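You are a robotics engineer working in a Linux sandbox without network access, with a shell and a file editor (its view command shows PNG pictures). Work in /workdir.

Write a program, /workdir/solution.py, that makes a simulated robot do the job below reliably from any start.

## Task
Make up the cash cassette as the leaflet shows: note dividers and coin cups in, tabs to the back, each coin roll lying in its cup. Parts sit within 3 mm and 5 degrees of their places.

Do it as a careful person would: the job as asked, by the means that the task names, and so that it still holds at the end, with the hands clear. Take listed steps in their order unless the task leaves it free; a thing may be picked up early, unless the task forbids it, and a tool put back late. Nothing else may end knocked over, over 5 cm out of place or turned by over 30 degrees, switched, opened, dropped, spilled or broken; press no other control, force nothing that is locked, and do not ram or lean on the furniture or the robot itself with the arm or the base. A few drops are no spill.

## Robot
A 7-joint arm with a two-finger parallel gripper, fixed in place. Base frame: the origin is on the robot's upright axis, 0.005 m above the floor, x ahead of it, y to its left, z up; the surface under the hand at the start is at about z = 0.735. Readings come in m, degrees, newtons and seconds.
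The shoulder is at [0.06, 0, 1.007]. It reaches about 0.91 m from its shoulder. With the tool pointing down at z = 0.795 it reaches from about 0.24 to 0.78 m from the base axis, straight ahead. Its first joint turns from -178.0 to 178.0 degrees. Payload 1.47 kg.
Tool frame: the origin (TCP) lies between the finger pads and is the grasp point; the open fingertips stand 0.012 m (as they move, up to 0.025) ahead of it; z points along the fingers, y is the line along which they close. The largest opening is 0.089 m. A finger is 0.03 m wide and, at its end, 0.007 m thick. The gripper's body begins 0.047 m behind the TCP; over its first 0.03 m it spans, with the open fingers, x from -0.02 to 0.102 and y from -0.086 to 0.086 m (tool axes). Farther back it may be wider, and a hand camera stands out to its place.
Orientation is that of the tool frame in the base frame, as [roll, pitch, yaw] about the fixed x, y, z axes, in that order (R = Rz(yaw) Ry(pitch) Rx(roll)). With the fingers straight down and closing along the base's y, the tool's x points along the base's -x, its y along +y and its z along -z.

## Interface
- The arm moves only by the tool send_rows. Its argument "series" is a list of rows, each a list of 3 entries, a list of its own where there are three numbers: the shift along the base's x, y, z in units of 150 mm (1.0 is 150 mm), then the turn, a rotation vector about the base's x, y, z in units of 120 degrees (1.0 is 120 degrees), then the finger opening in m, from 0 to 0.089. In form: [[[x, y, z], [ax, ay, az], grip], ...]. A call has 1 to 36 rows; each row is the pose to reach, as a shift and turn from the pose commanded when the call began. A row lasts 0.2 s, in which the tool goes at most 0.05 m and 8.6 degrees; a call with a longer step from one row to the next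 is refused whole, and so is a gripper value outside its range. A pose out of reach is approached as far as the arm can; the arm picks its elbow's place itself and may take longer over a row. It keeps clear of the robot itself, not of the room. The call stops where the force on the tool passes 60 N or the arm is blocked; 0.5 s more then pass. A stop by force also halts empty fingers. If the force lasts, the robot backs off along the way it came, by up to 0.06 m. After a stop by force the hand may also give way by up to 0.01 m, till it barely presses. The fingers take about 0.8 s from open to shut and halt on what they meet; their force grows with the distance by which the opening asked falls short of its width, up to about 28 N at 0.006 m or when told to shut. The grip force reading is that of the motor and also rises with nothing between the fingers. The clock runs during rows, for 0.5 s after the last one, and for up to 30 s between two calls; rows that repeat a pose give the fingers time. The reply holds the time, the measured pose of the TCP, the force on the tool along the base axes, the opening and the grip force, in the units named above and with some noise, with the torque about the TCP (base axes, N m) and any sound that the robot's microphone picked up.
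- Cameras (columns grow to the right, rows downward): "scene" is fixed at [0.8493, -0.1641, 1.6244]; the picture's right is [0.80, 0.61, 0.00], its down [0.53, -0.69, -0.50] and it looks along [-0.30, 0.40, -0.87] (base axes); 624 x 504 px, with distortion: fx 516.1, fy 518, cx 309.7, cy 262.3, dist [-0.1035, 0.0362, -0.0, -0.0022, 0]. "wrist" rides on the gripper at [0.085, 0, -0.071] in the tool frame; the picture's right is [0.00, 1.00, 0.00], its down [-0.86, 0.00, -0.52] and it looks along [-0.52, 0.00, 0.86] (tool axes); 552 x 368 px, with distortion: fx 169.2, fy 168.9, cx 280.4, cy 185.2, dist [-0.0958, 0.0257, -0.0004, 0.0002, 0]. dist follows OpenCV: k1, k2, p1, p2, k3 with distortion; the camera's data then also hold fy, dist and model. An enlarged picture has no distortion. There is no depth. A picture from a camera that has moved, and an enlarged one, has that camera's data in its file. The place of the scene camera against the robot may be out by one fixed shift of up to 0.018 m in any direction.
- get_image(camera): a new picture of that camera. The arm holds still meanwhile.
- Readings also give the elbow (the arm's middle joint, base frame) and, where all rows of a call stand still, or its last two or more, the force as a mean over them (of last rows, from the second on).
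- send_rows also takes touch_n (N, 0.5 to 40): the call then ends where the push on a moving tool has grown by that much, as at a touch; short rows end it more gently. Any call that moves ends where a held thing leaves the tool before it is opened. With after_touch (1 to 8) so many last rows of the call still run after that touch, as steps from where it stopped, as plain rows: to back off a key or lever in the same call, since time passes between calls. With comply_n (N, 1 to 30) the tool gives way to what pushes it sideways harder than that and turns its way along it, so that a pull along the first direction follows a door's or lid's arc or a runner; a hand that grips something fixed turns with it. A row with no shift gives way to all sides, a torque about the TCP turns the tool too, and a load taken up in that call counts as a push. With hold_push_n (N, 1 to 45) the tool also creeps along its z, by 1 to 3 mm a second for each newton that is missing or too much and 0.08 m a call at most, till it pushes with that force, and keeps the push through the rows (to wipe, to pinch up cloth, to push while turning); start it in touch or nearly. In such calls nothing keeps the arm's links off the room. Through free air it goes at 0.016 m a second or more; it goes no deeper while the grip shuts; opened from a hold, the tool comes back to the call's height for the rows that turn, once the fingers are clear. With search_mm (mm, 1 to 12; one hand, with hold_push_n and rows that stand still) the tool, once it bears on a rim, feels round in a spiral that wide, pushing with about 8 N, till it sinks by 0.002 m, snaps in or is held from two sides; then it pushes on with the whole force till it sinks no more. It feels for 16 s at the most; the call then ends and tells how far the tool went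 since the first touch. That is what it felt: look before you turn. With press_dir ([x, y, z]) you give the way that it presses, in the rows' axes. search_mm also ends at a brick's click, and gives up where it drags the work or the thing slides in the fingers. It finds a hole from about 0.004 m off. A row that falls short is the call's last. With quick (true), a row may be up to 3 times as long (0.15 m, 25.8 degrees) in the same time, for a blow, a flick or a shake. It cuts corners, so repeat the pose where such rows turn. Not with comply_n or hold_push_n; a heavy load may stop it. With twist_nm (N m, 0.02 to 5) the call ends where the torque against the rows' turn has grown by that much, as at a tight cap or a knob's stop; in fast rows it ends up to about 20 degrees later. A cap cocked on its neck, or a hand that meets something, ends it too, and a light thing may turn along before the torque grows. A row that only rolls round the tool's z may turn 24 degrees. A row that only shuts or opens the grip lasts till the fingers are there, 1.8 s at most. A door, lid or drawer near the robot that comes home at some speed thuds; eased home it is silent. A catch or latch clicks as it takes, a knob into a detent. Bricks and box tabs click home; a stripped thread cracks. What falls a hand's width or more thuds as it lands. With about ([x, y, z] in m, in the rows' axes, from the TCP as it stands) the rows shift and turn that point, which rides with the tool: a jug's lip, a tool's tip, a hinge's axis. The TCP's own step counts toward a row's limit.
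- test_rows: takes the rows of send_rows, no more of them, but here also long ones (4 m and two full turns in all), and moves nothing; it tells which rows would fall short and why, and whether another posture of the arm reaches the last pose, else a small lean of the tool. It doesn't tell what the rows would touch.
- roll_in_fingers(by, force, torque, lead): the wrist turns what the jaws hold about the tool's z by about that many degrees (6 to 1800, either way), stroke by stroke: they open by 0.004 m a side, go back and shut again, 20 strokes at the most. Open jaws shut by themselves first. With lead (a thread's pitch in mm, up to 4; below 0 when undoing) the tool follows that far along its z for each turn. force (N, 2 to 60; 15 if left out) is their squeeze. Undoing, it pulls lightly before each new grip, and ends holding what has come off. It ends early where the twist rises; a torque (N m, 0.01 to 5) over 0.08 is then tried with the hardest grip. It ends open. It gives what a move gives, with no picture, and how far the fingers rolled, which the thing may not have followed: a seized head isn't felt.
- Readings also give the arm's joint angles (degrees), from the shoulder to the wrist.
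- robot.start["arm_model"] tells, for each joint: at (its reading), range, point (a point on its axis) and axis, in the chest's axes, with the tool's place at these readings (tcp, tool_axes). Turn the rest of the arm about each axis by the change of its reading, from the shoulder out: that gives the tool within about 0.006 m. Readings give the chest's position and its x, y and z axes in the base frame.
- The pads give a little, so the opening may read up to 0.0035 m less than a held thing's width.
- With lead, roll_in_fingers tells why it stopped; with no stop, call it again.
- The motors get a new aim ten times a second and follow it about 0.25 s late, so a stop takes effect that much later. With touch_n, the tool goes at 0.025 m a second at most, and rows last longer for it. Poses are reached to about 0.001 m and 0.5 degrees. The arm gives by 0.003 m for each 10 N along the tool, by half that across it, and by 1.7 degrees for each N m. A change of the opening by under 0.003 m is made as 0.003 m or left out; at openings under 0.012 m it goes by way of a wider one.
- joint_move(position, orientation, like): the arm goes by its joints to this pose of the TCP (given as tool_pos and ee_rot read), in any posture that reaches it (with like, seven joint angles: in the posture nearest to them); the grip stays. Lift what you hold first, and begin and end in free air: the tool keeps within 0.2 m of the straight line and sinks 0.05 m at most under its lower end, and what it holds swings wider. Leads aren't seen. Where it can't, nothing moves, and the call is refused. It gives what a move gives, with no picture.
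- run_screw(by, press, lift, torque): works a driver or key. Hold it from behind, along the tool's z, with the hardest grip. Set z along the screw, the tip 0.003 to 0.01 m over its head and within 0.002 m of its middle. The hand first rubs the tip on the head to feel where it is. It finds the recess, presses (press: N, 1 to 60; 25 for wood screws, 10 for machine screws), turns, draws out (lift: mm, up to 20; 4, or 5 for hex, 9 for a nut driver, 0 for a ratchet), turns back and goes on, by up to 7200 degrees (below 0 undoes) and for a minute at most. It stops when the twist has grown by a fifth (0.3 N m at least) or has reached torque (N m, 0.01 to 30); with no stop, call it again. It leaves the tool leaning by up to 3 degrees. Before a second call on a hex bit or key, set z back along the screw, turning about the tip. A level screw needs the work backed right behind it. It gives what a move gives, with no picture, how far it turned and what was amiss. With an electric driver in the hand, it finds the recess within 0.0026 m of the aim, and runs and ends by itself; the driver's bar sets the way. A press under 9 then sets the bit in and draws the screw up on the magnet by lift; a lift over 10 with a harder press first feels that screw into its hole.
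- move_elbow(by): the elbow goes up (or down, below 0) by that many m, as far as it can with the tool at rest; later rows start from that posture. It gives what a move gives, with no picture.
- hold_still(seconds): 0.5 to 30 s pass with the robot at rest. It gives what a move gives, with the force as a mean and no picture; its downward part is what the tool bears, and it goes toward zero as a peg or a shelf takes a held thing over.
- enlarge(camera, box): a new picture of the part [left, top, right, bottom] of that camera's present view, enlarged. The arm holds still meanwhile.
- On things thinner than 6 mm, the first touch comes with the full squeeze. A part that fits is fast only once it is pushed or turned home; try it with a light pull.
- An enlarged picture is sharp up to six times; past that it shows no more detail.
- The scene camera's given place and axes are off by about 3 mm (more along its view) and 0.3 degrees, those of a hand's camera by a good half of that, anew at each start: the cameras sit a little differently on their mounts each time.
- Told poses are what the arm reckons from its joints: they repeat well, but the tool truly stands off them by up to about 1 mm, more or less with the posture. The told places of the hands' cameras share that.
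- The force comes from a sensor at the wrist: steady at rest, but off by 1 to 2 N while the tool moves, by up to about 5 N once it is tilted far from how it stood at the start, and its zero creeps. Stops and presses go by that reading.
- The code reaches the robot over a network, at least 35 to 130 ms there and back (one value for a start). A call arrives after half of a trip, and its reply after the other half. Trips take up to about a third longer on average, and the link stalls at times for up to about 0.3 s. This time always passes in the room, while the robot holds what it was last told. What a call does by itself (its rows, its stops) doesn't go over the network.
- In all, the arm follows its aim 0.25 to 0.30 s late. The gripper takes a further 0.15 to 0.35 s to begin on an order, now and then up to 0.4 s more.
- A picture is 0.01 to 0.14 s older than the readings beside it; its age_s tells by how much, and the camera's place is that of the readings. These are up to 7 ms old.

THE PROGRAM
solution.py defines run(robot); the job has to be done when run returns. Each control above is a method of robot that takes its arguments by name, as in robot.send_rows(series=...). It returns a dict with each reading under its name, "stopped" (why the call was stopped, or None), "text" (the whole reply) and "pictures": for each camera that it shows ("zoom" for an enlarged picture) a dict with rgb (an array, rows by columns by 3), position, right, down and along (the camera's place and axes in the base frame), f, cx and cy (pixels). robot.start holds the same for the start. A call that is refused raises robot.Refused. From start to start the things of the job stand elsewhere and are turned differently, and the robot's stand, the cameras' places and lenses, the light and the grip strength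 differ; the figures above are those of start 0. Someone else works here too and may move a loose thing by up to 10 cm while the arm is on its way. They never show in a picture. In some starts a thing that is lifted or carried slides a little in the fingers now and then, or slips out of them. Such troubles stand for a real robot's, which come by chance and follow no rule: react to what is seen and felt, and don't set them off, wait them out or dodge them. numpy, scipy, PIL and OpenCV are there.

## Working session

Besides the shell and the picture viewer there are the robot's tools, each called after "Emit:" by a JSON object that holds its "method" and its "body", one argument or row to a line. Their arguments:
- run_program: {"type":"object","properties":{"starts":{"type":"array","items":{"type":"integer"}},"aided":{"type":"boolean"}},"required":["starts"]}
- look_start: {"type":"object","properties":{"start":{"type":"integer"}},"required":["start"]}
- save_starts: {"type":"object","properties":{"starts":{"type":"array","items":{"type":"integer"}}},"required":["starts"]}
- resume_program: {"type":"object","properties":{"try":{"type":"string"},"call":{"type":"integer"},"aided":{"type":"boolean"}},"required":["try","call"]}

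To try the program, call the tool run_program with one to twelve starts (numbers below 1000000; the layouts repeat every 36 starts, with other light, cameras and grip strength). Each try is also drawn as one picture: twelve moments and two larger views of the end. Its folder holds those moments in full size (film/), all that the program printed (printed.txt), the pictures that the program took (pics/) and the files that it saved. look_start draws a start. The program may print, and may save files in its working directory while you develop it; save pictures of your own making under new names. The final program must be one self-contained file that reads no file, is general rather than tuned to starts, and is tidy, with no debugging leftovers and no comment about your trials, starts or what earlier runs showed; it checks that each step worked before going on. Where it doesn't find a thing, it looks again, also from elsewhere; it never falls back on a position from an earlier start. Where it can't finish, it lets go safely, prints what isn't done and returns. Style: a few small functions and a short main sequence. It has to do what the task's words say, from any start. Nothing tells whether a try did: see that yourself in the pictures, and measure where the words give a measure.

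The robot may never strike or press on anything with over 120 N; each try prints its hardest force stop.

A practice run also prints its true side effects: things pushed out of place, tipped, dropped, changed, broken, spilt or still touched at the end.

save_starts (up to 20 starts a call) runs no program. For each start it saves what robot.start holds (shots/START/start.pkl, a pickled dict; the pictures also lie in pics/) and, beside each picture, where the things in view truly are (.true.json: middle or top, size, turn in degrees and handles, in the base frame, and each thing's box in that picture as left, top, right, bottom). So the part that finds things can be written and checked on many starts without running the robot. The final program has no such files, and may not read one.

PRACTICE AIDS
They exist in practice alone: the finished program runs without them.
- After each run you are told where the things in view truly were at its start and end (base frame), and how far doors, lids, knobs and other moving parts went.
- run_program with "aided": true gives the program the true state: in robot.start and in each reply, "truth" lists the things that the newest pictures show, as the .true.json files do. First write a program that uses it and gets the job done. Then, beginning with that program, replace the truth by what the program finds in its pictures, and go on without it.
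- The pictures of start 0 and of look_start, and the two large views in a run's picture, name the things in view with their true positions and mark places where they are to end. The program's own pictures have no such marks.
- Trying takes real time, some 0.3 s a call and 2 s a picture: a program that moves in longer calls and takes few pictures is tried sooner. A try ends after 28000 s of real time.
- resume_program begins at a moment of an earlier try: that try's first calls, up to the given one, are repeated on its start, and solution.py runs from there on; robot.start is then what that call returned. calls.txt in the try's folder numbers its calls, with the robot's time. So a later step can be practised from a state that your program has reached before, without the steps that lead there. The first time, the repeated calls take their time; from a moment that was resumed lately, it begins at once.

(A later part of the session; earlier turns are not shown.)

```bash
cd /workdir && sed -n 1,480p main.py
```

```text
"""Make up the cash cassette: note dividers, then coin cups, then coin rolls.

Things are found by colour and measured by fitting their edges in the hand camera's pictures.
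Lengths are in mm, angles in degrees, poses are 4x4 matrices in the robot's base frame.
A thing's own axes are x to the right, y to the back and z up.
"""
import copy
import functools
import itertools
from dataclasses import dataclass

import cv2
import numpy as np
from numpy.linalg import inv, norm
from scipy.spatial.transform import Rotation

# Left to right as in the leaflet: name, colour, rank by shade within that colour, roll diameter, roll length.
# The warm shades run red, orange, yellow; the plain ones grey, white.
COINS = [("2 euro", "purple", 0, 26.2, 56.0), ("1 euro", "warm", 2, 23.7, 59.3),
         ("50 cent", "green", 0, 24.7, 96.2), ("20 cent", "warm", 1, 22.7, 86.6),
         ("10 cent", "blue", 0, 20.2, 78.2), ("5 cent", "warm", 0, 21.7, 84.5),
         ("2 cent", "plain", 0, 19.2, 84.5), ("1 cent", "plain", 1, 16.7, 84.5)]
# Hue, its spread and the least saturation.
HUES = {"purple": (266, 26, 0.22), "warm": (21, 44, 0.47), "green": (126, 27, 0.25),
        "blue": (217, 22, 0.28), "teal": (176, 23, 0.25)}
SHOULDER = np.array([60.0, 0.0, 1007.0])
LONGEST_STRETCH = 638
CAMERA_TILT = 31
WIDE, NEAR = [80, 0, 480, 266], [115, 90, 445, 310]
TABLE_GUESS = 740
CASSETTE_MIDDLE = 30
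CLEAR_HEIGHT = 130
ON_MIDDLE_WALL = 7
# How freely a fit may shift (mm), turn (degrees) and resize (fraction) a thing.
RESTING = (20, 20, 0.1, 0.02, 0.02, 20, 0)
LOOSE = (20, 20, 5, 4, 4, 20, 0)
HELD = (5, 0.15, 5, 0.2, 5, 0.2, 0)
ACROSS = (0, 0.15, 0, 0.2, 0, 0.2, 0)
UNSIZED = (30, 30, 15, 0, 0, 20, 0.05)
# A turn and the two shifts across its axis: a fit may jump in these before it settles.
ABOUT_X, ABOUT_Y, ABOUT_Z = [1, 2, 3], [0, 2, 4], [0, 1, 5]


class Trouble(Exception):
    """A step did not go as planned."""


class Hopeless(Trouble):
    """Trying again at once would not help."""


# ---------------------------------------------------------------- geometry

def shift(x=0.0, y=0.0, z=0.0):
    pose = np.eye(4)
    pose[:3, 3] = x, y, z
    return pose


def turn(x=0.0, y=0.0, z=0.0):
    pose = np.eye(4)
    pose[:3, :3] = Rotation.from_rotvec([x, y, z], degrees=True).as_matrix()
    return pose


def at_height(pose, z):
    return shift(z=z - pose[2, 3]) @ pose


def apply(pose, points):
    return np.asarray(points) @ pose[:3, :3].T + pose[:3, 3]


def unit(vectors):
    return vectors / (norm(vectors, axis=-1, keepdims=True) + 1e-12)


def turn_between(a, b):
    return Rotation.from_matrix(b[:3, :3] @ a[:3, :3].T).as_rotvec(degrees=True)


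def close_to(a, b, mm, degrees):
    return norm(a[:3, 3] - b[:3, 3]) < mm and norm(turn_between(a, b)) < degrees


def bearing(vector):
    return np.degrees(np.arctan2(vector[1], vector[0]))


def wrap(angle):
    return (angle + 180) % 360 - 180


def grid(*axes):
    return np.array(list(itertools.product(*axes)), float)


class Solid:
    """A set of oriented boxes."""

    def __init__(self, centres, axes, halves):
        self.centres, self.axes, self.halves = centres, axes, halves

    @staticmethod
    def of(spans, scale=1.0):
        spans = np.array(spans, float).reshape(-1, 3, 2) * scale
        return Solid(spans.mean(2), np.tile(np.eye(3), (len(spans), 1, 1)), np.ptp(spans, axis=2) / 2)

    @staticmethod
    def join(solids):
        return Solid(*map(np.concatenate, zip(*[(s.centres, s.axes, s.halves) for s in solids])))

    def at(self, pose, grow=0.0):
        size = norm(pose[:3, 0])
        return Solid(apply(pose, self.centres), self.axes @ pose[:3, :3].T / size, self.halves * size + grow)

    def corners(self):
        return (self.centres[:, None] + grid(*[(-1, 1)] * 3) * self.halves[:, None] @ self.axes).reshape(-1, 3)

    def depth(self, points, eye):
        """Where the sight line to each point first meets a box: 0 is at the eye, 1 at the point."""
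        away = self.centres - eye
        p, k = np.nonzero((away ** 2).sum(1) - (unit(points - eye) @ away.T) ** 2 < (self.halves ** 2).sum(1))
        middles = np.einsum("kij,kj->ki", self.axes, away)[k]
        rays = np.einsum("kij,kj->ki", self.axes[k], points[p] - eye) + 1e-9
        a, b = (middles - self.halves[k]) / rays, (middles + self.halves[k]) / rays
        enter, leave = np.minimum(a, b).max(1), np.maximum(a, b).min(1)
        met, first = (enter < leave) & (enter > 0), np.full(len(points), np.inf)
        np.minimum.at(first, p[met], enter[met])
        return first

    def gap(self, other, most=30.0):
        """Clearance to another solid along separating axes; negative where they overlap."""
        apart = other.centres - self.centres[:, None]
        spans = [np.einsum("bi,bij->bj", s.halves, abs(s.axes)) for s in (self, other)]
        i, j = np.nonzero((abs(apart) - spans[0][:, None] - spans[1]).max(2) < most)
        a, b = self.axes[i], other.axes[j]
        axes = unit(np.concatenate([a, b, np.cross(a[:, :, None], b[:, None]).reshape(-1, 9, 3) + 1e-6], 1))
        gaps = (abs(axes @ apart[i, j, :, None]) - abs(axes @ a.transpose(0, 2, 1)) @ self.halves[i, :, None]
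                - abs(axes @ b.transpose(0, 2, 1)) @ other.halves[j, :, None])
        return gaps.max(1).min(initial=most)


def least_lift(solids, obstacles, margin, heights):
    """The first of the heights at which all the solids clear the obstacles, or None."""
    moving = Solid.join(solids)
    return next((h for h in heights if moving.at(shift(z=h)).gap(obstacles, margin + 1) >= margin), None)


# ---------------------------------------------------------------- shapes

def chain(*points):
    return list(zip(points, points[1:]))


def outline(x0, x1, y0, y1, z):
    return chain((x0, y0, z), (x1, y0, z), (x1, y1, z), (x0, y1, z), (x0, y0, z))


def uprights(xs, ys, z0, z1):
    return [((x, y, z0), (x, y, z1)) for x in xs for y in ys]


class Shape:
    """Boxes for contact and hiding, points on edges for measuring, the body's half size for finding,
    and the changes of pose after which it looks much the same."""

    def __init__(self, boxes, edges, half, scale, spacing=2.5, middle=0, lookalikes=()):
        self.solid, self.half = Solid.of(boxes, scale).at(shift(z=-middle * scale)), np.array(half) * scale
        self.lookalikes, samples = [np.eye(4), *lookalikes], []
        for a, b in (np.reshape(edges, (-1, 2, 3)) - [0, 0, middle]) * scale:
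            count = max(1, int(norm(b - a) / spacing))
            samples += [(a + (b - a) * (k + 0.5) / count, unit(b - a)) for k in range(count)]
        self.points, self.directions = np.reshape(samples, (-1, 2, 3)).transpose(1, 0, 2)

    def edges(self, eye):
        """Edge points in sight of the eye and the edges' directions there, in the shape's own axes."""
        shown = self.solid.at(np.eye(4), -0.3).depth(self.points, eye) > 1
        return self.points[shown], self.directions[shown]

    def plus(self, other, pose):
        """This shape with another one fixed to it."""
        both = copy.copy(self)
        both.solid = Solid.join([self.solid, other.solid.at(pose)])
        both.points = np.vstack([self.points, apply(pose, other.points[::2])])
        both.directions = np.vstack([self.directions, other.directions[::2] @ pose[:3, :3].T])
        return both

    def tidy(self, pose):
        return pose


class Roll(Shape):
    """A cylinder along y, whose outline depends on the viewpoint."""

    def __init__(self, diameter, length, scale):
        r, end = diameter / 2, length / 2
        boxes = [(-r, r, -end, end, -0.6 * r, 0.6 * r), (-0.6 * r, 0.6 * r, -end, end, -r, r)]
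        super().__init__(boxes, [], (r, end, r), scale, lookalikes=[shift(y=-14), shift(y=14)])

    def edges(self, eye):
        r, end = self.half[:2]
        facing = np.arctan2(eye[2], eye[0])
        side = np.arccos(min(1.0, r / np.hypot(eye[0], eye[2])))
        sides = grid((facing - side, facing + side), np.linspace(2 - end, end - 2, 30))
        ends = grid(facing + side * np.linspace(-0.7, 0.7, 14), (0.4 - end, end - 0.4))
        ends[:, 0] += np.pi * (eye[1] * np.sign(ends[:, 1]) > end)
        angle, y = np.vstack([sides, ends]).T
        around = np.c_[-np.sin(angle), 0 * y, np.cos(angle)]
        around[:len(sides)] = 0, 1, 0
        return np.c_[r * np.cos(angle), y, r * np.sin(angle)], around

    def tidy(self, pose):
        """The same pose, spun about the roll's axis so that z points up."""
        return pose @ turn(y=np.degrees(np.arctan2(pose[2, 0], pose[2, 2])))


def cassette_shape(scale):
    boxes = [(-210, 210, -97, 97, 0, 6), (-210, 210, 91, 97, 0, 55), (-210, 210, -97, -89, 0, 24.5),
             (-210, 210, 19, 25, 0, 24.5)]
    edges = outline(-210, 210, -97, 97, 1) + outline(-202, 202, 25, 91, 6)
    edges += outline(-202, 202, -89.7, 19, 24.7) + chain((-202, 25, 24.5), (202, 25, 24.5))
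    edges += chain((-210, 25, 24.5), (-210, -97, 24.5), (210, -97, 24.5), (210, 25, 24.5))
    for x, y in ((210, 97), (202, 91)):
        edges += chain((-x, 25, 26), (-x, 25, 55), (-x, y, 55), (x, y, 55), (x, 25, 55), (x, 25, 26))
    for x in (-206, 206):
        boxes += [(x - 4, x + 4, -97, 25, 0, 24.5), (x - 4, x + 4, 25, 97, 0, 55)]
    for x in range(-153, 154, 51):
        boxes.append((x - 2, x + 2, -89, 19, 0, 18.5))
        edges += outline(x - 2, x + 2, -88, 18, 18.5)
    for x, y in grid((-106.9, -97.1, -4.9, 4.9, 97.1, 106.9), (30, 86)):
        boxes.append((x - 2.5, x + 2.5, y - 5, y + 5, 0, 24))
        edges += outline(x - 2.5, x + 2.5, y - 5, y + 5, 24)
    lookalikes = [shift(x * scale) @ turn(z=side) for x, side in grid((0, -51, 51), (0, 180))[1:]]
    return Shape(boxes, edges, (210, 97, 0), scale, spacing=4.5, middle=CASSETTE_MIDDLE, lookalikes=lookalikes)


def cup_shape(scale):
    boxes = [(-23, 23, -53.5, 53.5, -15, -11), (-23, -20, -53.5, 53.5, -15, 15), (20, 23, -53.5, 53.5, -15, 15),
             (-23, 23, -53.5, -50.5, -15, 15), (-23, 23, 50.5, 53.5, -15, 15), (-18, 18, 50.5, 53.5, 14, 33)]
    edges = outline(-22.9, 22.9, -53.4, 53.4, 15) + outline(-20.1, 20.1, -50.6, 50.6, 15)
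    edges += outline(-23, 23, -53.5, 53.5, -14) + outline(-17.8, 17.8, 50.6, 53.4, 32.8)
    edges += uprights((-23, 23), (-53.5, 53.5), -14, 15) + uprights((-18, 18), (50.6, 53.4), 15, 32)
    return Shape(boxes, edges, (23, 53.5, 15), scale, lookalikes=[turn(z=180)])


class Divider(Shape):
    """A plate with cut top corners and a bevelled foot."""

    def __init__(self, scale):
        profile = [(-32, -33), (-32, 26), (-23, 35), (23, 35), (32, 26), (32, -33)]
        boxes = [(-2, 2, -32, 32, -35, 26), (-2, 2, -27.5, 27.5, 0, 30.5), (-2, 2, -23, 23, 0, 35)]
        edges = [((-2, y, z), (2, y, z)) for y, z in profile[1:-1]] * 3 + [((0, -31, -35), (0, 31, -35))]
        for x in (-2, 2):
            edges += chain(*[(x, y, z) for y, z in profile])
        super().__init__(boxes, edges, (2, 32, 35), scale, spacing=1.7)

    def tidy(self, pose):
        """The pose, made level if it lies nearly flat."""
        lean = np.degrees(np.cross(pose[:3, 0], [0, 0, np.copysign(1, pose[2, 0])]))
        return pose @ turn(*lean @ pose[:3, :3]) if norm(lean) < 3 else pose


def fingertip(opening):
    """How far the fingertips stand ahead of the TCP; they swing on 55 mm links."""
    return np.sqrt(55 ** 2 - (opening / 2 - 9) ** 2) - 30


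def finger_shape(opening):
    """The fingers' outline as the hand camera sees it, in the tool's axes."""
    tip, edges = fingertip(opening), []
    for side in (-1, 1):
        pad, back, plate = side * (opening / 2 + np.array([0.3, 7, 13.4]))
        edges += [((15.8, back, tip - 4), (15.8, back, tip - 16)), ((15.2, pad, tip - 1.5), (15.2, back, tip - 1.5)),
                  ((12, pad, tip), (-12, pad, tip)), ((-15.8, pad, tip - 4), (-15.8, pad, tip - 30)),
                  ((9, plate, tip - 15), (9, plate, tip - 37))]
    return Shape([], edges, (0, 0, 0), 1.0, spacing=0.8)


@functools.cache
def hand_solid(opening):
    """Fingers, links, body, camera and wrist, in the tool's axes."""
    boxes = [(-22, 22, -53, 53, -80, -47), (-38, 38, -53, 53, -200, -80),
             (66, 104, -15, 15, -95, -47), (-100, 100, -100, 100, -290, -200)]
    tip = fingertip(opening)
    finger = [(13, 0, 7, 4, 0), (16, 0, 7, 44, 3), (9.5, 7, 13.5, 44, 7), (15, 2, 22, 62, 42), (8, 2, 42, 100, 56)]
    for side, (x, y0, y1, z0, z1) in itertools.product((-1, 1), finger):
        boxes.append((-x, x, side * (opening / 2 + y0), side * (opening / 2 + y1), tip - z0, tip - z1))
    return Solid.of(boxes)


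# ---------------------------------------------------------------- parts and their grasps

def pointing_down(tilt):
    """Tool axes with the fingers closing along x and leaning by tilt towards y, the camera on the y side."""
    return turn(x=tilt) @ turn(z=90) @ turn(x=180)


@dataclass(eq=False)
class Grasp:
    tool: np.ndarray
    width: float
    depth: float
    cost: float
    edge_on: bool = False


def pinches(edge, width, depth, offsets, best_tilt, cost, offset_cost=0.05, edge_on=False):
    """Grasps reaching depth below the y axis of the frame edge, at many tilts and from both sides."""
    grasps = []
    for side, tilt, offset in itertools.product((0, 180), (-45, -30, -15, 0, 15, 30, 38, 45, 52, 58, 66), offsets):
        lean = np.radians(tilt)
        corner = 12 * abs(np.sin(lean)) + 4 - 4 * np.cos(lean)
        tip = shift(0, offset + np.clip(tilt / 4, -8, 8), corner - depth)
        tool = edge @ turn(z=side) @ tip @ pointing_down(tilt) @ shift(z=-fingertip(width))
        awkward = abs(tilt - best_tilt) / 15 + abs(offset) * offset_cost
        grasps.append(Grasp(tool, width, depth, cost + awkward, edge_on))
    return grasps


def cup_grasps(s):
    """Round the body, or by a side wall, the front wall or the tab."""
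    along = np.array([0, -12, 12, -24, 24]) * s
    grasps = pinches(shift(z=15 * s), 46 * s, 10, along, 15, 2)
    for x in (-21.5 * s, 21.5 * s):
        grasps += pinches(shift(x, 0, 15 * s), 3 * s, 14 * s, along, 30, 0)
    grasps += pinches(shift(0, -52 * s, 15 * s) @ turn(z=90), 3 * s, 12, (0,), 0, 4)
    return grasps + pinches(shift(0, 52 * s, 33 * s) @ turn(z=90), 3 * s, 15 * s, (0, -8, 8), 0, 5)


def divider_grasps(s):
    """By the faces, best from the top; or by two opposite edges, for one that has fallen over."""
    grasps = pinches(shift(z=35 * s), 4 * s, 28, (0, -8, -16), 30, 0, edge_on=True)
    for angle in (90, 180, 270):
        grasps += pinches(turn(x=angle) @ shift(z=33 * s), 4 * s, 26, (0, -14, 14), 30, 5, edge_on=True)
    for face in (-90, 90):
        for depth, cost in ((7, 3), (3.2, 6)):
            grasps += pinches(turn(y=face) @ turn(z=90), 64 * s, depth, (0, -11, 11, -22, 22), 0, cost)
            grasps += pinches(turn(y=face), 70 * s, depth, (0, -9, 9, -18, 18), 0, cost + 1)
    return grasps


def roll_grasps(roll):
    """By the sides, or by the ends if it is short enough."""
    r, end = roll.half[:2]
    grasps = pinches(shift(z=r), 2 * r, r + 5.5, (0, -6, 6, -12, 12), 0, 0, offset_cost=0.3)
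    return grasps + (pinches(shift(z=r) @ turn(z=90), 2 * end, r + 4, (0,), 0, 8) if end < 41 else [])


@dataclass(eq=False)
class Thing:
    """rest is its middle's height over the table, seats are its right poses in the cassette's axes,
    misses are the grasps that have failed on it. Unless it is found, pose is only where it was last."""
    name: str
    colour: str
    shape: Shape
    rest: float
    seats: list = ()
    grasps: list = ()
    shade: int = 0
    misses: tuple = ()
    drags: int = 0
    pose: np.ndarray = None
    found: bool = False

    def solid(self, grow=0.0):
        return self.shape.solid.at(self.pose, grow)

    def resembles(self, other):
        return HUES.get(self.colour) == HUES.get(other.colour)


def make_parts(s):
    """The dividers, cups and rolls at scale s, each in the leaflet's order."""
    def seats(x, y, z, sides=(0, 180)):
        return [shift(x * s, y * s, (z - CASSETTE_MIDDLE) * s) @ turn(z=side) for side in sides]

    plate, cup = (Divider(s), 39 * s), (cup_shape(s), 15 * s)
    on_plate, on_cup, cups, rolls = divider_grasps(s), cup_grasps(s), [], []
    dividers = [Thing(f"note divider {k + 2}", "teal", *plate, seats(102 * k, 58, 41), on_plate) for k in (-1, 0, 1)]
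    for k, (name, colour, shade, diameter, length) in enumerate(COINS):
        x, roll = 51 * (k - 3.5), Roll(diameter, length, s)
        cups.append(Thing(f"{name} cup", colour, *cup, seats(x, -35, 21, sides=(0,)), on_cup, shade))
        rolls.append(Thing(f"{name} roll", colour, roll, roll.half[0], seats(x, -35, 10 + diameter / 2),
                           roll_grasps(roll), shade))
    return dividers, cups, rolls


# ---------------------------------------------------------------- vision

def sample(image, pixels):
    """The image's values at these pixels, interpolated."""
    flat = pixels.reshape(-1, pixels.shape[-2], 2).astype(np.float32)
    parts = [cv2.remap(image, flat[k:k + 30000], None, cv2.INTER_LINEAR, borderMode=cv2.BORDER_REPLICATE)
             for k in range(0, len(flat), 30000)]
    return np.concatenate(parts).reshape(pixels.shape[:-1] + image.shape[2:])


def ramp(values, low, high):
    return np.clip((values - low) / (high - low), 0, 1)


def camera_pose(picture):
    pose = shift(*np.array(picture["position"]) * 1000)
    pose[:3, :3] = Rotation.from_matrix(np.c_[picture["right"], picture["down"], picture["along"]]).as_matrix()
    return pose


class Light:
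    """What grey looks like in the hand camera, and how saturated the table top is beside it."""

    def __init__(self):
        self.grey, self.table = np.ones(3, np.float32), 0.2

    def balance(self, view):
        brightness = view.rgb.max(2)
        self.grey = np.median(view.rgb[brightness <= np.percentile(brightness, 25)], axis=0) + 0.1

    def measure(self, view, cassette):
        inside = view.silhouette(cassette.solid())
        self.grey = np.median(view.rgb[inside], axis=0)
        table = np.median(view.rgb[view.silhouette(cassette.solid(120)) & ~inside], axis=0) / self.grey
        self.table = np.ptp(table) / table.max()


class View:
    """An undistorted picture, its camera, and the hand as it stood."""

    def __init__(self, picture, camera, hand, light):
        self.rgb = cv2.GaussianBlur(picture["rgb"].astype(np.float32), (0, 0), 0.7)
        self.tone = np.log(self.rgb + 30)
        self.tone += 0.8 * (self.tone - self.tone.mean(2, keepdims=True))
        self.eye, self.axes = camera[:3, 3], camera[:3, :3].T
        self.f, self.centre = picture["f"], np.array([picture["cx"], picture["cy"]])
        self.size, self.hand, self.light = np.array(self.rgb.shape[1::-1]), hand, light

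    def project(self, points):
        local = (points - self.eye) @ self.axes.T
        return local[..., :2] / np.maximum(local[..., 2:], 1) * self.f + self.centre

    def at_height(self, pixels, z):
        rays = np.c_[(pixels - self.centre) / self.f, np.ones(len(pixels))] @ self.axes
        return self.eye + rays * (z - self.eye[2]) / np.minimum(rays[:, 2:], -1e-3)

    def shows(self, points, blockers):
        pixels = self.project(points)
        shown = ((pixels > 4) & (pixels < self.size - 5)).all(1)
        shown[shown] = Solid.join([self.hand, *blockers]).depth(points[shown], self.eye) > 1
        return shown

    def hsv(self):
        hue, saturation, value = cv2.split(cv2.cvtColor(self.rgb / self.light.grey, cv2.COLOR_RGB2HSV))
        return np.array([wrap(hue), saturation, value / np.percentile(value[::4, ::4], 70)])

    def likeness(self, colour, pixels=None):
        """For these pixels or for all, from 0 to 1, how much each has this colour."""
        hue, saturation, value = self.hsv if pixels is None else self.hsv[:, pixels[:, 1], pixels[:, 0]]
        if colour in HUES:
            middle, spread, least = HUES[colour]
            return (ramp(abs(wrap(hue - middle)), spread, 0.7 * spread) * ramp(saturation, 0.8 * least, 1.1 * least)
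                    * ramp(value, 0.06, 0.12))
        if colour == "black":
            return ramp(value, 0.68, 0.52) * ramp(saturation, 0.35, 0.25)
        return ramp(saturation / self.light.table, 0.8, 0.6) * ramp(value, 0.12, 0.22)

    def silhouette(self, solid):
        mask = np.zeros(self.rgb.shape[:2], np.uint8)
        for corners in solid.corners().reshape(-1, 8, 3):
            if ((corners - self.eye) @ self.axes[2]).min() > 5:
                cv2.fillConvexPoly(mask, cv2.convexHull(self.project(corners).round().astype(np.int32)), 1)
        return mask > 0

    def pixels_on(self, solid):
        """At most about a thousand pixels, spread evenly over the solid."""
        mask = self.silhouette(solid)
        stride = 1 + int(np.sqrt(mask.sum() / 1200))
        return np.argwhere(mask[::stride, ::stride])[:, ::-1] * stride

    def across_edges(self, points, directions, reach):
```

```bash
cd /workdir && sed -n 480,900p main.py
```

```text
    def across_edges(self, points, directions, reach):
        """Contrast at whole pixels across each edge, and the pixels it crosses per mm that its point moves."""
        pixels = self.project(points)
        along = unit(self.project(points + 0.1 * directions) - pixels)
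        across = along[:, ::-1] * [-1, 1]
        line = pixels[:, None] + across[:, None] * np.arange(-reach - 0.5, reach + 1)[:, None]
        line = np.clip([line + k * along[:, None] for k in (-1.5, 0, 1.5)], 0, self.size - 1)
        contrast = norm(np.diff(sample(self.tone, line).mean(0), axis=1), axis=2)
        inward = -((pixels - self.centre) * across).sum(1) / self.f
        depth = (points - self.eye) @ self.axes[2]
        return contrast, np.c_[across, inward] @ self.axes * (self.f / depth)[:, None]


def edge_evidence(shape, pose, views, blockers, axes, reach):
    """Contrast across the visible edges, and how they move with a shift, turn and resizing in these axes."""
    contrasts, slopes = [np.zeros((0, 2 * reach + 1))], [np.zeros((0, 7))]
    for view in views:
        points, directions = shape.edges(apply(inv(pose), view.eye))
        points, directions = apply(pose, points), directions @ pose[:3, :3].T
        shown = view.shows(points, blockers)
        if shown.any():
            contrast, lever = view.across_edges(points[shown], directions[shown], reach)
            arm = points[shown] - pose[:3, 3]
            contrasts.append(contrast)
            slopes.append(np.c_[lever @ axes, np.radians(np.cross(arm, lever) @ axes), (lever * arm).sum(1)])
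    return np.vstack(contrasts), np.vstack(slopes)


def best_jump(contrast, slopes, free):
    """The change of three pose values that lays the most edges on contrast."""
    reach = contrast.shape[1] // 2
    every = slice(None, None, 1 + len(slopes) // 300)
    steps = np.mgrid[(slice(-reach + 2, reach - 1),) * 3].reshape(3, -1).T
    jumps = steps / (abs(slopes[:, free]).max(0) + 1e-6)
    columns = np.clip(np.rint(slopes[every, free] @ jumps.T).astype(int) + reach, 0, 2 * reach)
    merit = np.take_along_axis((contrast / (contrast + 0.12))[every], columns, 1).mean(0)
    change = np.zeros(7)
    change[free] = jumps[np.argmax(merit - 0.0005 * norm(steps, axis=1))]
    return change


def nearest_edges(contrast):
    """For each profile, the offset in pixels of the contrast peak near its middle, and its clearness."""
    offsets = np.arange(1, contrast.shape[1] - 1) - contrast.shape[1] // 2
    left, middle, right = contrast[:, :-2], contrast[:, 1:-1], contrast[:, 2:]
    peaks = middle * ((middle >= left) & (middle > right))
    pick = np.arange(len(peaks)), (np.sqrt(peaks) * np.exp(-offsets ** 2 / 6)).argmax(1)
    fine = 0.5 * (left - right)[pick] / np.minimum((left + right - 2 * middle)[pick], -1e-6)
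    return offsets[pick[1]] + np.clip(fine, -1, 1), ramp(peaks[pick], 0.012, 0.05)


def fit(shape, pose, views, freedom, blockers=(), axes=np.eye(3), searches=()):
    """Lay the shape's edges on the pictures'. Returns the pose and the share of its edges that match."""
    freedom, total, support = np.array(freedom, float), np.zeros(7), 0.0
    for free in list(searches) + [None] * 6:
        contrast, slopes = edge_evidence(shape, pose, views, blockers, axes, 11 if free else 4)
        if len(contrast) < 25:
            return pose, 0.0
        if free:
            change = best_jump(contrast, slopes, free)
        else:
            offsets, clear = nearest_edges(contrast)
            support = np.mean(clear * ramp(abs(offsets), 1.5, 0.7))
            weights = clear / (1 + offsets ** 2) ** 2 * min(1.0, 150 / len(clear))
            scaled = slopes * freedom
            step = np.linalg.solve(scaled.T * weights @ scaled + np.eye(7), scaled.T @ (weights * offsets) - total)
            total, change = total + step, step * freedom
        moved = turn(*axes @ change[3:6]) @ pose @ np.diag([1 + change[6]] * 3 + [1])
        moved[:3, 3] = pose[:3, 3] + axes @ change[:3]
        pose = moved
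    return pose, support


def prominence(thing, pose, views, others):
    """How much more of the thing's colour there is within its outline than just around it."""
    inside, around = [[0]], [[0] * 30]
    for view in views:
        pixels = view.pixels_on(thing.shape.solid.at(pose, 10))
        lines, colour = view.at_height(pixels, 0), view.likeness(thing.colour, pixels)
        own = thing.shape.solid.at(pose).depth(lines, view.eye)
        front = Solid.join([view.hand] + [other.solid() for other in others]).depth(lines, view.eye)
        alike = Solid.join([view.hand] + [other.solid(1) for other in others if other.resembles(thing)])
        inside.append(colour[own < front])
        around.append(colour[np.isinf(own) & np.isinf(alike.depth(lines, view.eye))])
    return np.concatenate(inside).mean() - np.concatenate(around).mean()


def shade_of(thing, views):
    """The hue of a warm thing, or the brightness of a plain one."""
    values = []
    for view in views:
        pixels = view.pixels_on(thing.solid())
        pixels = pixels[(view.likeness(thing.colour, pixels) > 0.5) & view.shows(view.at_height(pixels, 0), [])]
        values.append(view.hsv[0 if thing.colour in HUES else 2, pixels[:, 1], pixels[:, 0]])
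    return np.median(np.concatenate(values))


def roll_in_cup(shape, seat, view, room):
    """The pose of a roll in its cup, where it shows as a brighter, lettered patch; None if the cup is empty."""
    def tones(points):
        return sample(view.tone, view.project(apply(seat, points)))

    def brightness(inset):
        return tones(offsets[:, None] + rim * [1 - inset / r, 1 - 1.5 * np.sign(inset) / end, 1]).max(2)

    r, end = shape.half[:2]
    unlettered = np.outer((-end, end), np.linspace(0.65, 0.95, 12)).ravel()
    rim = np.vstack([grid((-r, r), unlettered, (0,)), grid(np.linspace(-0.5, 0.5, 12) * r, (-end, end), (0.9 * r,))])
    offsets = grid(np.arange(-8, 8, 0.25), np.arange(end - room, room - end, 0.25), (0,))
    rise = sum(np.tanh(2 * (brightness(inner) - brightness(outer))) for inner, outer in ((1.5, -1.5), (4, -0.5)))
    best = offsets[rise.mean(1).argmax()]
    top = best + grid(np.linspace(-0.7, 0.7, 12) * r, np.linspace(-0.6, 0.6, 50) * end, (0.7 * r,))
    lettering = np.percentile(norm(tones(top + [0, 1, 0]) - tones(top - [0, 1, 0]), axis=1), 90)
    return seat @ shift(*best) if lettering > 0.16 else None


def cover(shape, places, turns, view, likeness):
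    """How well the shape fills a patch of its colour, for every place and turn."""
    inside = grid(*[np.linspace(-1, 1, 5)] * 2, (-0.5, 1)) * (0.95 * shape.half - 2)
    ring = grid(*[np.linspace(-1, 1, 7)] * 2, (0,))
    ring = ring[abs(ring).max(1) == 1] * (shape.half + 0.1 * shape.half.max() + 5)
    points = places[:, None, None] + np.vstack([inside, ring]) @ turns[:, :3, :3].transpose(0, 2, 1)
    values = sample(likeness, view.project(points))
    return values[..., :len(inside)].mean(2) - 0.8 * values[..., len(inside):].mean(2)


def upright_guesses(shape, view, likeness, z, count=3):
    """The likeliest upright poses at height z and their merits, each a good way from the others."""
    stride = max(1, round(0.08 * shape.half.max() * view.f / (view.eye[2] - z)))
    places = view.at_height(np.argwhere(cv2.blur(likeness, (5, 5))[::stride, ::stride] > 0.3)[:, ::-1] * stride, z)
    places = places[(norm(places[:, :2], axis=1) > 300) & (norm(places[:, :2], axis=1) < 1100)]
    if not len(places):
        return []
    turns, found = np.array([turn(z=angle) for angle in range(0, 180, 10)]), []
    merit = np.vstack([cover(shape, places[k:k + 500], turns, view, likeness) for k in range(0, len(places), 500)])
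    while len(found) < count and merit.max() > 0.15:
        i, j = np.unravel_index(merit.argmax(), merit.shape)
        found.append((shift(*places[i]) @ turns[j], merit[i, j]))
        merit[norm(places - places[i], axis=1) < 0.6 * shape.half.max()] = 0
    return found


def area_covered(half, places, turns, view, patch):
    """The patch summed over a box's outline, for each pair of place and turn."""
    face = grid(*[(-0.75, -0.25, 0.25, 0.75)] * 2, (-1, 1))
    points = np.vstack([np.roll(face, axis + 1, 1) for axis in range(3)]) * half
    values = sample(patch, view.project(places[:, None] + points @ turns.transpose(0, 2, 1)))
    areas = abs(np.einsum("nij,ni->nj", turns, unit(view.eye - places))) / half
    return (values.reshape(len(places), 3, -1).mean(2) * areas).sum(1)


def tumbled_guesses(shape, views, patches, near, table):
    """Poses near a place, any way up, in which the body covers the most of the patches."""
    random, count = np.random.default_rng(0), 3000
    places, turns = np.tile(near, (count, 1)), Rotation.random(count, 0).as_matrix()
    for spread in np.geomspace(1, 0.05, 12):
        turns = Rotation.from_rotvec(random.normal(0, 0.35 * spread, (count, 3))).as_matrix() @ turns
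        places = places + random.normal(0, 15 * spread, (count, 3))
        places[:, 2] = np.maximum(places[:, 2], table - 3 + abs(turns[:, 2]) @ shape.half)
        merit = sum(area_covered(shape.half, places, turns, *pair) for pair in zip(views, patches))
        best = np.argsort(-merit)[:count // 15].repeat(15)
        places, turns = places[best], turns[best]
    flips = [flip for flip in Rotation.create_group("O") if abs(abs(flip.apply(shape.half)) - shape.half).max() < 10]
    return [shift(*places[0]) @ turn(*(Rotation.from_matrix(turns[0]) * flip).as_rotvec(degrees=True)) for flip in flips]


# ---------------------------------------------------------------- the arm

def heading(tool):
    """The tool's turn about the vertical, from the one that has the camera on the far side."""
    return wrap(bearing(tool[:3, 1]) - bearing(tool[:3, 3] - SHOULDER) + 90)


def stretch(tool):
    """About how far the wrist is from the shoulder."""
    along = tool[:3, 2]
    flange = tool[:3, 3] - 247 * along - SHOULDER
    return norm(flange - 76 * unit(flange - (flange @ along) * along))


def in_reach(tool, margin=0):
    return 230 + margin < stretch(tool) < LONGEST_STRETCH - margin and abs(heading(tool)) < 135 and tool[2, 2] < -0.35


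def drawn_in(tool):
    """The pose, moved level towards the shoulder if it is too far out."""
    return shift(*unit((SHOULDER - tool[:3, 3])[:2]) * 1.1 * max(0, stretch(tool) - LONGEST_STRETCH)) @ tool


def between(a, b, step):
    """Poses on the straight way from a to b, turning the way round that keeps the wrist in its range."""
    places = [pose[:3, 3] for pose in (a, b)]
    spin = heading(b) - heading(a) + wrap(bearing(places[1] - SHOULDER) - bearing(places[0] - SHOULDER))
    lean = turn_between(a, turn(z=-spin) @ b)
    count = int(max(norm(places[1] - places[0]) / step, (abs(spin) + norm(lean)) / 7.5)) + 1
    return [shift(*places[0] + t * (places[1] - places[0])) @ turn(z=t * spin) @ turn(*t * lean) @ shift(*-places[0]) @ a
            for t in np.arange(1, count + 1) / count]


class Arm:
    """Moves the hand and takes pictures with its camera."""

    def __init__(self, robot):
        self.robot, self.correction, self.light = robot, np.eye(4), Light()
        self.read(robot.start)
        self.aim, self.opening = self.pose, min(self.width, 89)
        self.mount = inv(self.pose) @ camera_pose(robot.start["pictures"]["wrist"])

    def read(self, reply):
        self.pose = shift(*np.array(reply["tool_pos"]) * 1000)
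        self.pose[:3, :3] = Rotation.from_euler("xyz", reply["ee_rot"], degrees=True).as_matrix()
        self.width, self.joints = reply["gripper_width"] * 1000, reply["joint angles"]

    def follow(self, poses, **options):
        """Go through the poses; False if the arm was stopped on the way."""
        for first in range(0, len(poses), 20):
            rows = [[((pose[:3, 3] - self.aim[:3, 3]) / 150).tolist(), (turn_between(self.aim, pose) / 120).tolist(),
                     self.opening / 1000] for pose in poses[first:first + 20]]
            reply = self.robot.send_rows(series=rows, **options)
            self.read(reply)
            if reply["stopped"] or "out of reach" in reply["text"]:
                self.aim = self.pose
                return False
            self.aim = poses[first + len(rows) - 1]
        return True

    def way(self, goals, step):
        stops = [drawn_in(pose) for a, b in chain(self.aim, *goals) for pose in between(a, b, step) + [b]]
        return [pose for a, b in chain(self.aim, *stops) for pose in between(a, b, 48)]

    def move(self, *goals, step=40):
        if not self.follow(self.way(goals, step)) or not close_to(self.pose, self.aim, 5, 3):
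            raise Trouble("the arm was stopped on its way")

    def rise_to(self, z):
        if self.aim[2, 3] < z - 1:
            self.follow(self.way([at_height(self.aim, z)], 25))

    def creep(self, goal, step=5, touch=6):
        """Go slowly and stop at a touch; returns how far from the goal it ended."""
        self.follow(between(self.aim, goal, step), touch_n=touch)
        return norm(self.aim[:3, 3] - goal[:3, 3])

    def twisted(self):
        return self.joints[5] < 0 or abs(self.joints[2]) > 35 or abs(self.joints[4]) > 90

    def grip(self, opening):
        self.opening = min(opening, 89)
        self.follow([self.aim])

    def swing_to(self, tool):
        """Go by the joints, to the posture with the elbow up and the wrist in the middle of its range."""
        angles = Rotation.from_matrix(tool[:3, :3]).as_euler("xyz", degrees=True)
        self.read(self.robot.joint_move(position=(tool[:3, 3] / 1000).tolist(), orientation=angles.tolist(),
                                        like=[bearing(tool[:3, 3] - SHOULDER), -20, 0, 130, 0, 40, 0]))
        self.aim = tool if close_to(self.pose, tool, 2, 1) else self.pose

    def looking_down(self, eye):
        """The tool's pose that has the camera at this pose's origin, with its y axis up in the picture."""
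        return eye @ pointing_down(CAMERA_TILT) @ shift(*-self.mount[:3, 3])

    def picture(self, box):
        picture = self.robot.enlarge(camera="wrist", box=box)["pictures"]["zoom"]
        self.pose = camera_pose(picture) @ inv(self.mount)
        hand = hand_solid(round(self.width)).at(self.pose, 0.5)
        return View(picture, camera_pose(picture) @ self.correction, hand, self.light)

    def look_from(self, eye, box=WIDE):
        self.move(self.looking_down(eye))
        return self.picture(box)

    def calibrate(self, eyes):
        """Correct the camera's place on the hand by where it sees the fingers."""
        self.opening = 40
        for eye in eyes:
            view = self.look_from(eye, NEAR)
            view.hand = Solid.of([])
            seen, support = fit(finger_shape(self.width), self.pose, [view], (5, 5, 5, 0, 0, 0, 0),
                                axes=view.axes.T, searches=([0, 1, 2],) * 3)
            if support > 0.8:
                self.correction = self.correction @ shift(*view.axes @ (self.pose - seen)[:3, 3])
                return
        raise Trouble("the hand camera does not show the fingers clearly")


# ---------------------------------------------------------------- the desk

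def spot_cassette(view):
    """The cassette's rough pose, with its scale in it, or None."""
    view.light.balance(view)
    tries = [(None, 0.85)]
    for scale in (0.93, 1.0, 1.07):
        shape = cassette_shape(scale)
        found = upright_guesses(shape, view, view.likeness("black"), TABLE_GUESS + CASSETTE_MIDDLE, 1)
        for (guess, _), change in itertools.product(found, shape.lookalikes):
            pose, support = fit(shape, guess @ change, [view], (30, 30, 0, 0, 0, 20, 0.05),
                                searches=(ABOUT_Z, [0, 1, 6], ABOUT_Z))
            tries.append((pose @ np.diag([scale] * 3 + [1]), support))
    return max(tries, key=lambda pair: pair[1])[0]


def seek_cassette(arm):
    """Look down where the scene camera is aimed, then to either side of that."""
    scene = camera_pose(arm.robot.start["pictures"]["scene"])
    middle = bearing(scene[:3, 3] + scene[:3, 2] * (TABLE_GUESS - scene[2, 3]) / scene[2, 2])
    for aside in (0, 25, -25, 55, -55):
        arm.swing_to(arm.looking_down(turn(z=middle + aside - 90) @ shift(0, 480, TABLE_GUESS + 420)))
        pose = spot_cassette(arm.picture(WIDE))
        if pose is not None:
            return pose
    raise Trouble("the cassette is not in sight")


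def unscaled(pose):
    return pose @ np.diag([1 / norm(pose[:3, 0])] * 3 + [1])


def facing_out(place):
    """A level frame at this place whose y points away from the shoulder."""
    return shift(*place) @ turn(z=bearing(place - SHOULDER) - 90)


@dataclass
class Match:
    """A pose, the share of the thing's edges that are seen there, and how its colour stands out there."""
    pose: np.ndarray
    support: float = 0.0
    prominence: float = 0.0

    def merit(self):
        return self.support * self.prominence

    def __gt__(self, other):
        return self.merit() > other.merit()

    def fair(self):
        return self.support > 0.55 and self.prominence > 0.3

    def sure(self):
        return self.support > 0.75 and self.prominence > 0.4


class Desk:
    """Finds the things and keeps track of them."""

    def __init__(self, arm):
        self.arm = arm
        views = self.measure_cassette()
        self.dividers, self.cups, self.rolls = make_parts(self.scale)
        self.parts = self.dividers + self.cups + self.rolls
        self.leaflet = self.middle @ shift(y=100 * self.scale) @ turn(x=-18)
        self.fixed = [Solid.of([(-260, 260, 0, 30, 0, 350)]).at(self.leaflet),
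                      Solid.of([(-900, 900, -400, 600, -50, -3)]).at(self.middle)]
        for part in self.parts:
            part.pose = self.middle
            self.note(part, self.best_match(part, self.guesses(part, views), views, RESTING))
        self.sort_parts(views)
        self.slots = [divider.pose for divider in self.dividers if divider.found]
        self.fixed += [Solid.of([(-15, 15, -50, 50, -39, -23)], self.scale).at(slot) for slot in self.slots]
        self.cup_places = [cup.pose for cup in self.cups if cup.found]

    def measure_cassette(self):
        """Find the cassette, and by it the table's height, the things' scale and the light's colour."""
        rough = seek_cassette(self.arm)
        self.middle = unscaled(rough) @ shift(z=-CASSETTE_MIDDLE)
        self.arm.calibrate([self.middle @ shift(x, -90, 240) for x in (0, -150, 150)])
        views = self.overview()
        pose, _ = fit(cassette_shape(1.0), rough, views, UNSIZED, axes=self.middle[:3, :3],
                      searches=([1, 2, 6], ABOUT_Z))
        self.scale, self.middle = norm(pose[:3, 0]), unscaled(pose @ shift(z=-CASSETTE_MIDDLE))
        self.table = self.middle[2, 3]
        self.cassette = Thing("cassette", "black", cassette_shape(self.scale), CASSETTE_MIDDLE * self.scale,
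                              pose=unscaled(pose), found=True)
        self.arm.light.measure(views[1], self.cassette)
        return views

    def sort_parts(self, views):
        """Tell like parts apart by their shades, and number the dividers from the nearest one."""
        for kind, colour in itertools.product((self.dividers, self.cups, self.rolls), ("teal", "warm", "plain")):
            group = [part for part in kind if part.colour == colour and part.found]
            ranks = [norm(part.pose[:2, 3]) if colour == "teal" else shade_of(part, views) for part in group]
            poses = [group[k].pose for k in np.argsort(ranks)]
            for part, pose in zip(sorted(group, key=lambda part: part.shade), poses):
                part.pose = at_height(pose, self.table + part.rest)

    def others(self, thing):
        return [other for other in [self.cassette] + self.parts if other.found and other is not thing]

    def obstacles(self, but=None):
        return Solid.join(self.fixed + [other.solid() for other in self.others(but)])

    def seats(self, part):
        return [self.cassette.pose @ seat for seat in part.seats]

    def stands(self, part):
        """Lists of free poses for putting a part down to take it anew, the best list first. They are where the cups
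        stood; a divider, which can't stand on its foot, also goes across two ribs, on its side edge or else flat."""
        s, sides = self.scale, [turn(z=side) for side in (0, 90, -90, 180)]
        places = [at_height(place, self.table) for place in self.cup_places]
        stances = [[shift(z=part.rest) @ side for side in sides]]
        if part in self.dividers:
            ribs = self.cassette.pose @ shift(0, -35 * s, (18.5 - CASSETTE_MIDDLE) * s)
            places = [ribs @ shift(x * s) for x in (25.5, -76.5, 127.5)] + places
            stances = [[shift(z=32 * s) @ side @ turn(x=tip) @ shift(z=3.5 * s) for side in sides[1:3] for tip in (90, -90)],
                       [shift(z=2 * s) @ side @ turn(y=tip) for side in sides for tip in (90, -90)]]
        loose = Solid.join(self.fixed[:1] + [other.solid() for other in self.others(part) if other in self.parts])
        return [[place @ stance for place in places for stance in alike if part.shape.solid.at(place @ stance).gap(loose) > 8]
                for alike in stances]

    def near_seat(self, part, pose, mm, degrees):
        return any(close_to(pose, seat, mm, degrees) for seat in self.seats(part))

    def seated(self, part):
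        x, y, z = apply(inv(self.seats(part)[0]), part.pose[:3, 3])
        return part.found and self.near_seat(part, part.pose, 4, 5) and np.hypot(x, y) < (2.2 if part in self.rolls else 3)

    def in_cup(self, part, pose):
        return part in self.rolls and (abs(apply(inv(self.seats(part)[0]), pose[:3, 3])) < (25, 30, 12)).all()

    def fallen(self, part, pose):
        return part in self.dividers and not any(close_to(pose, slot, 8, 8) for slot in self.slots + self.seats(part))
```

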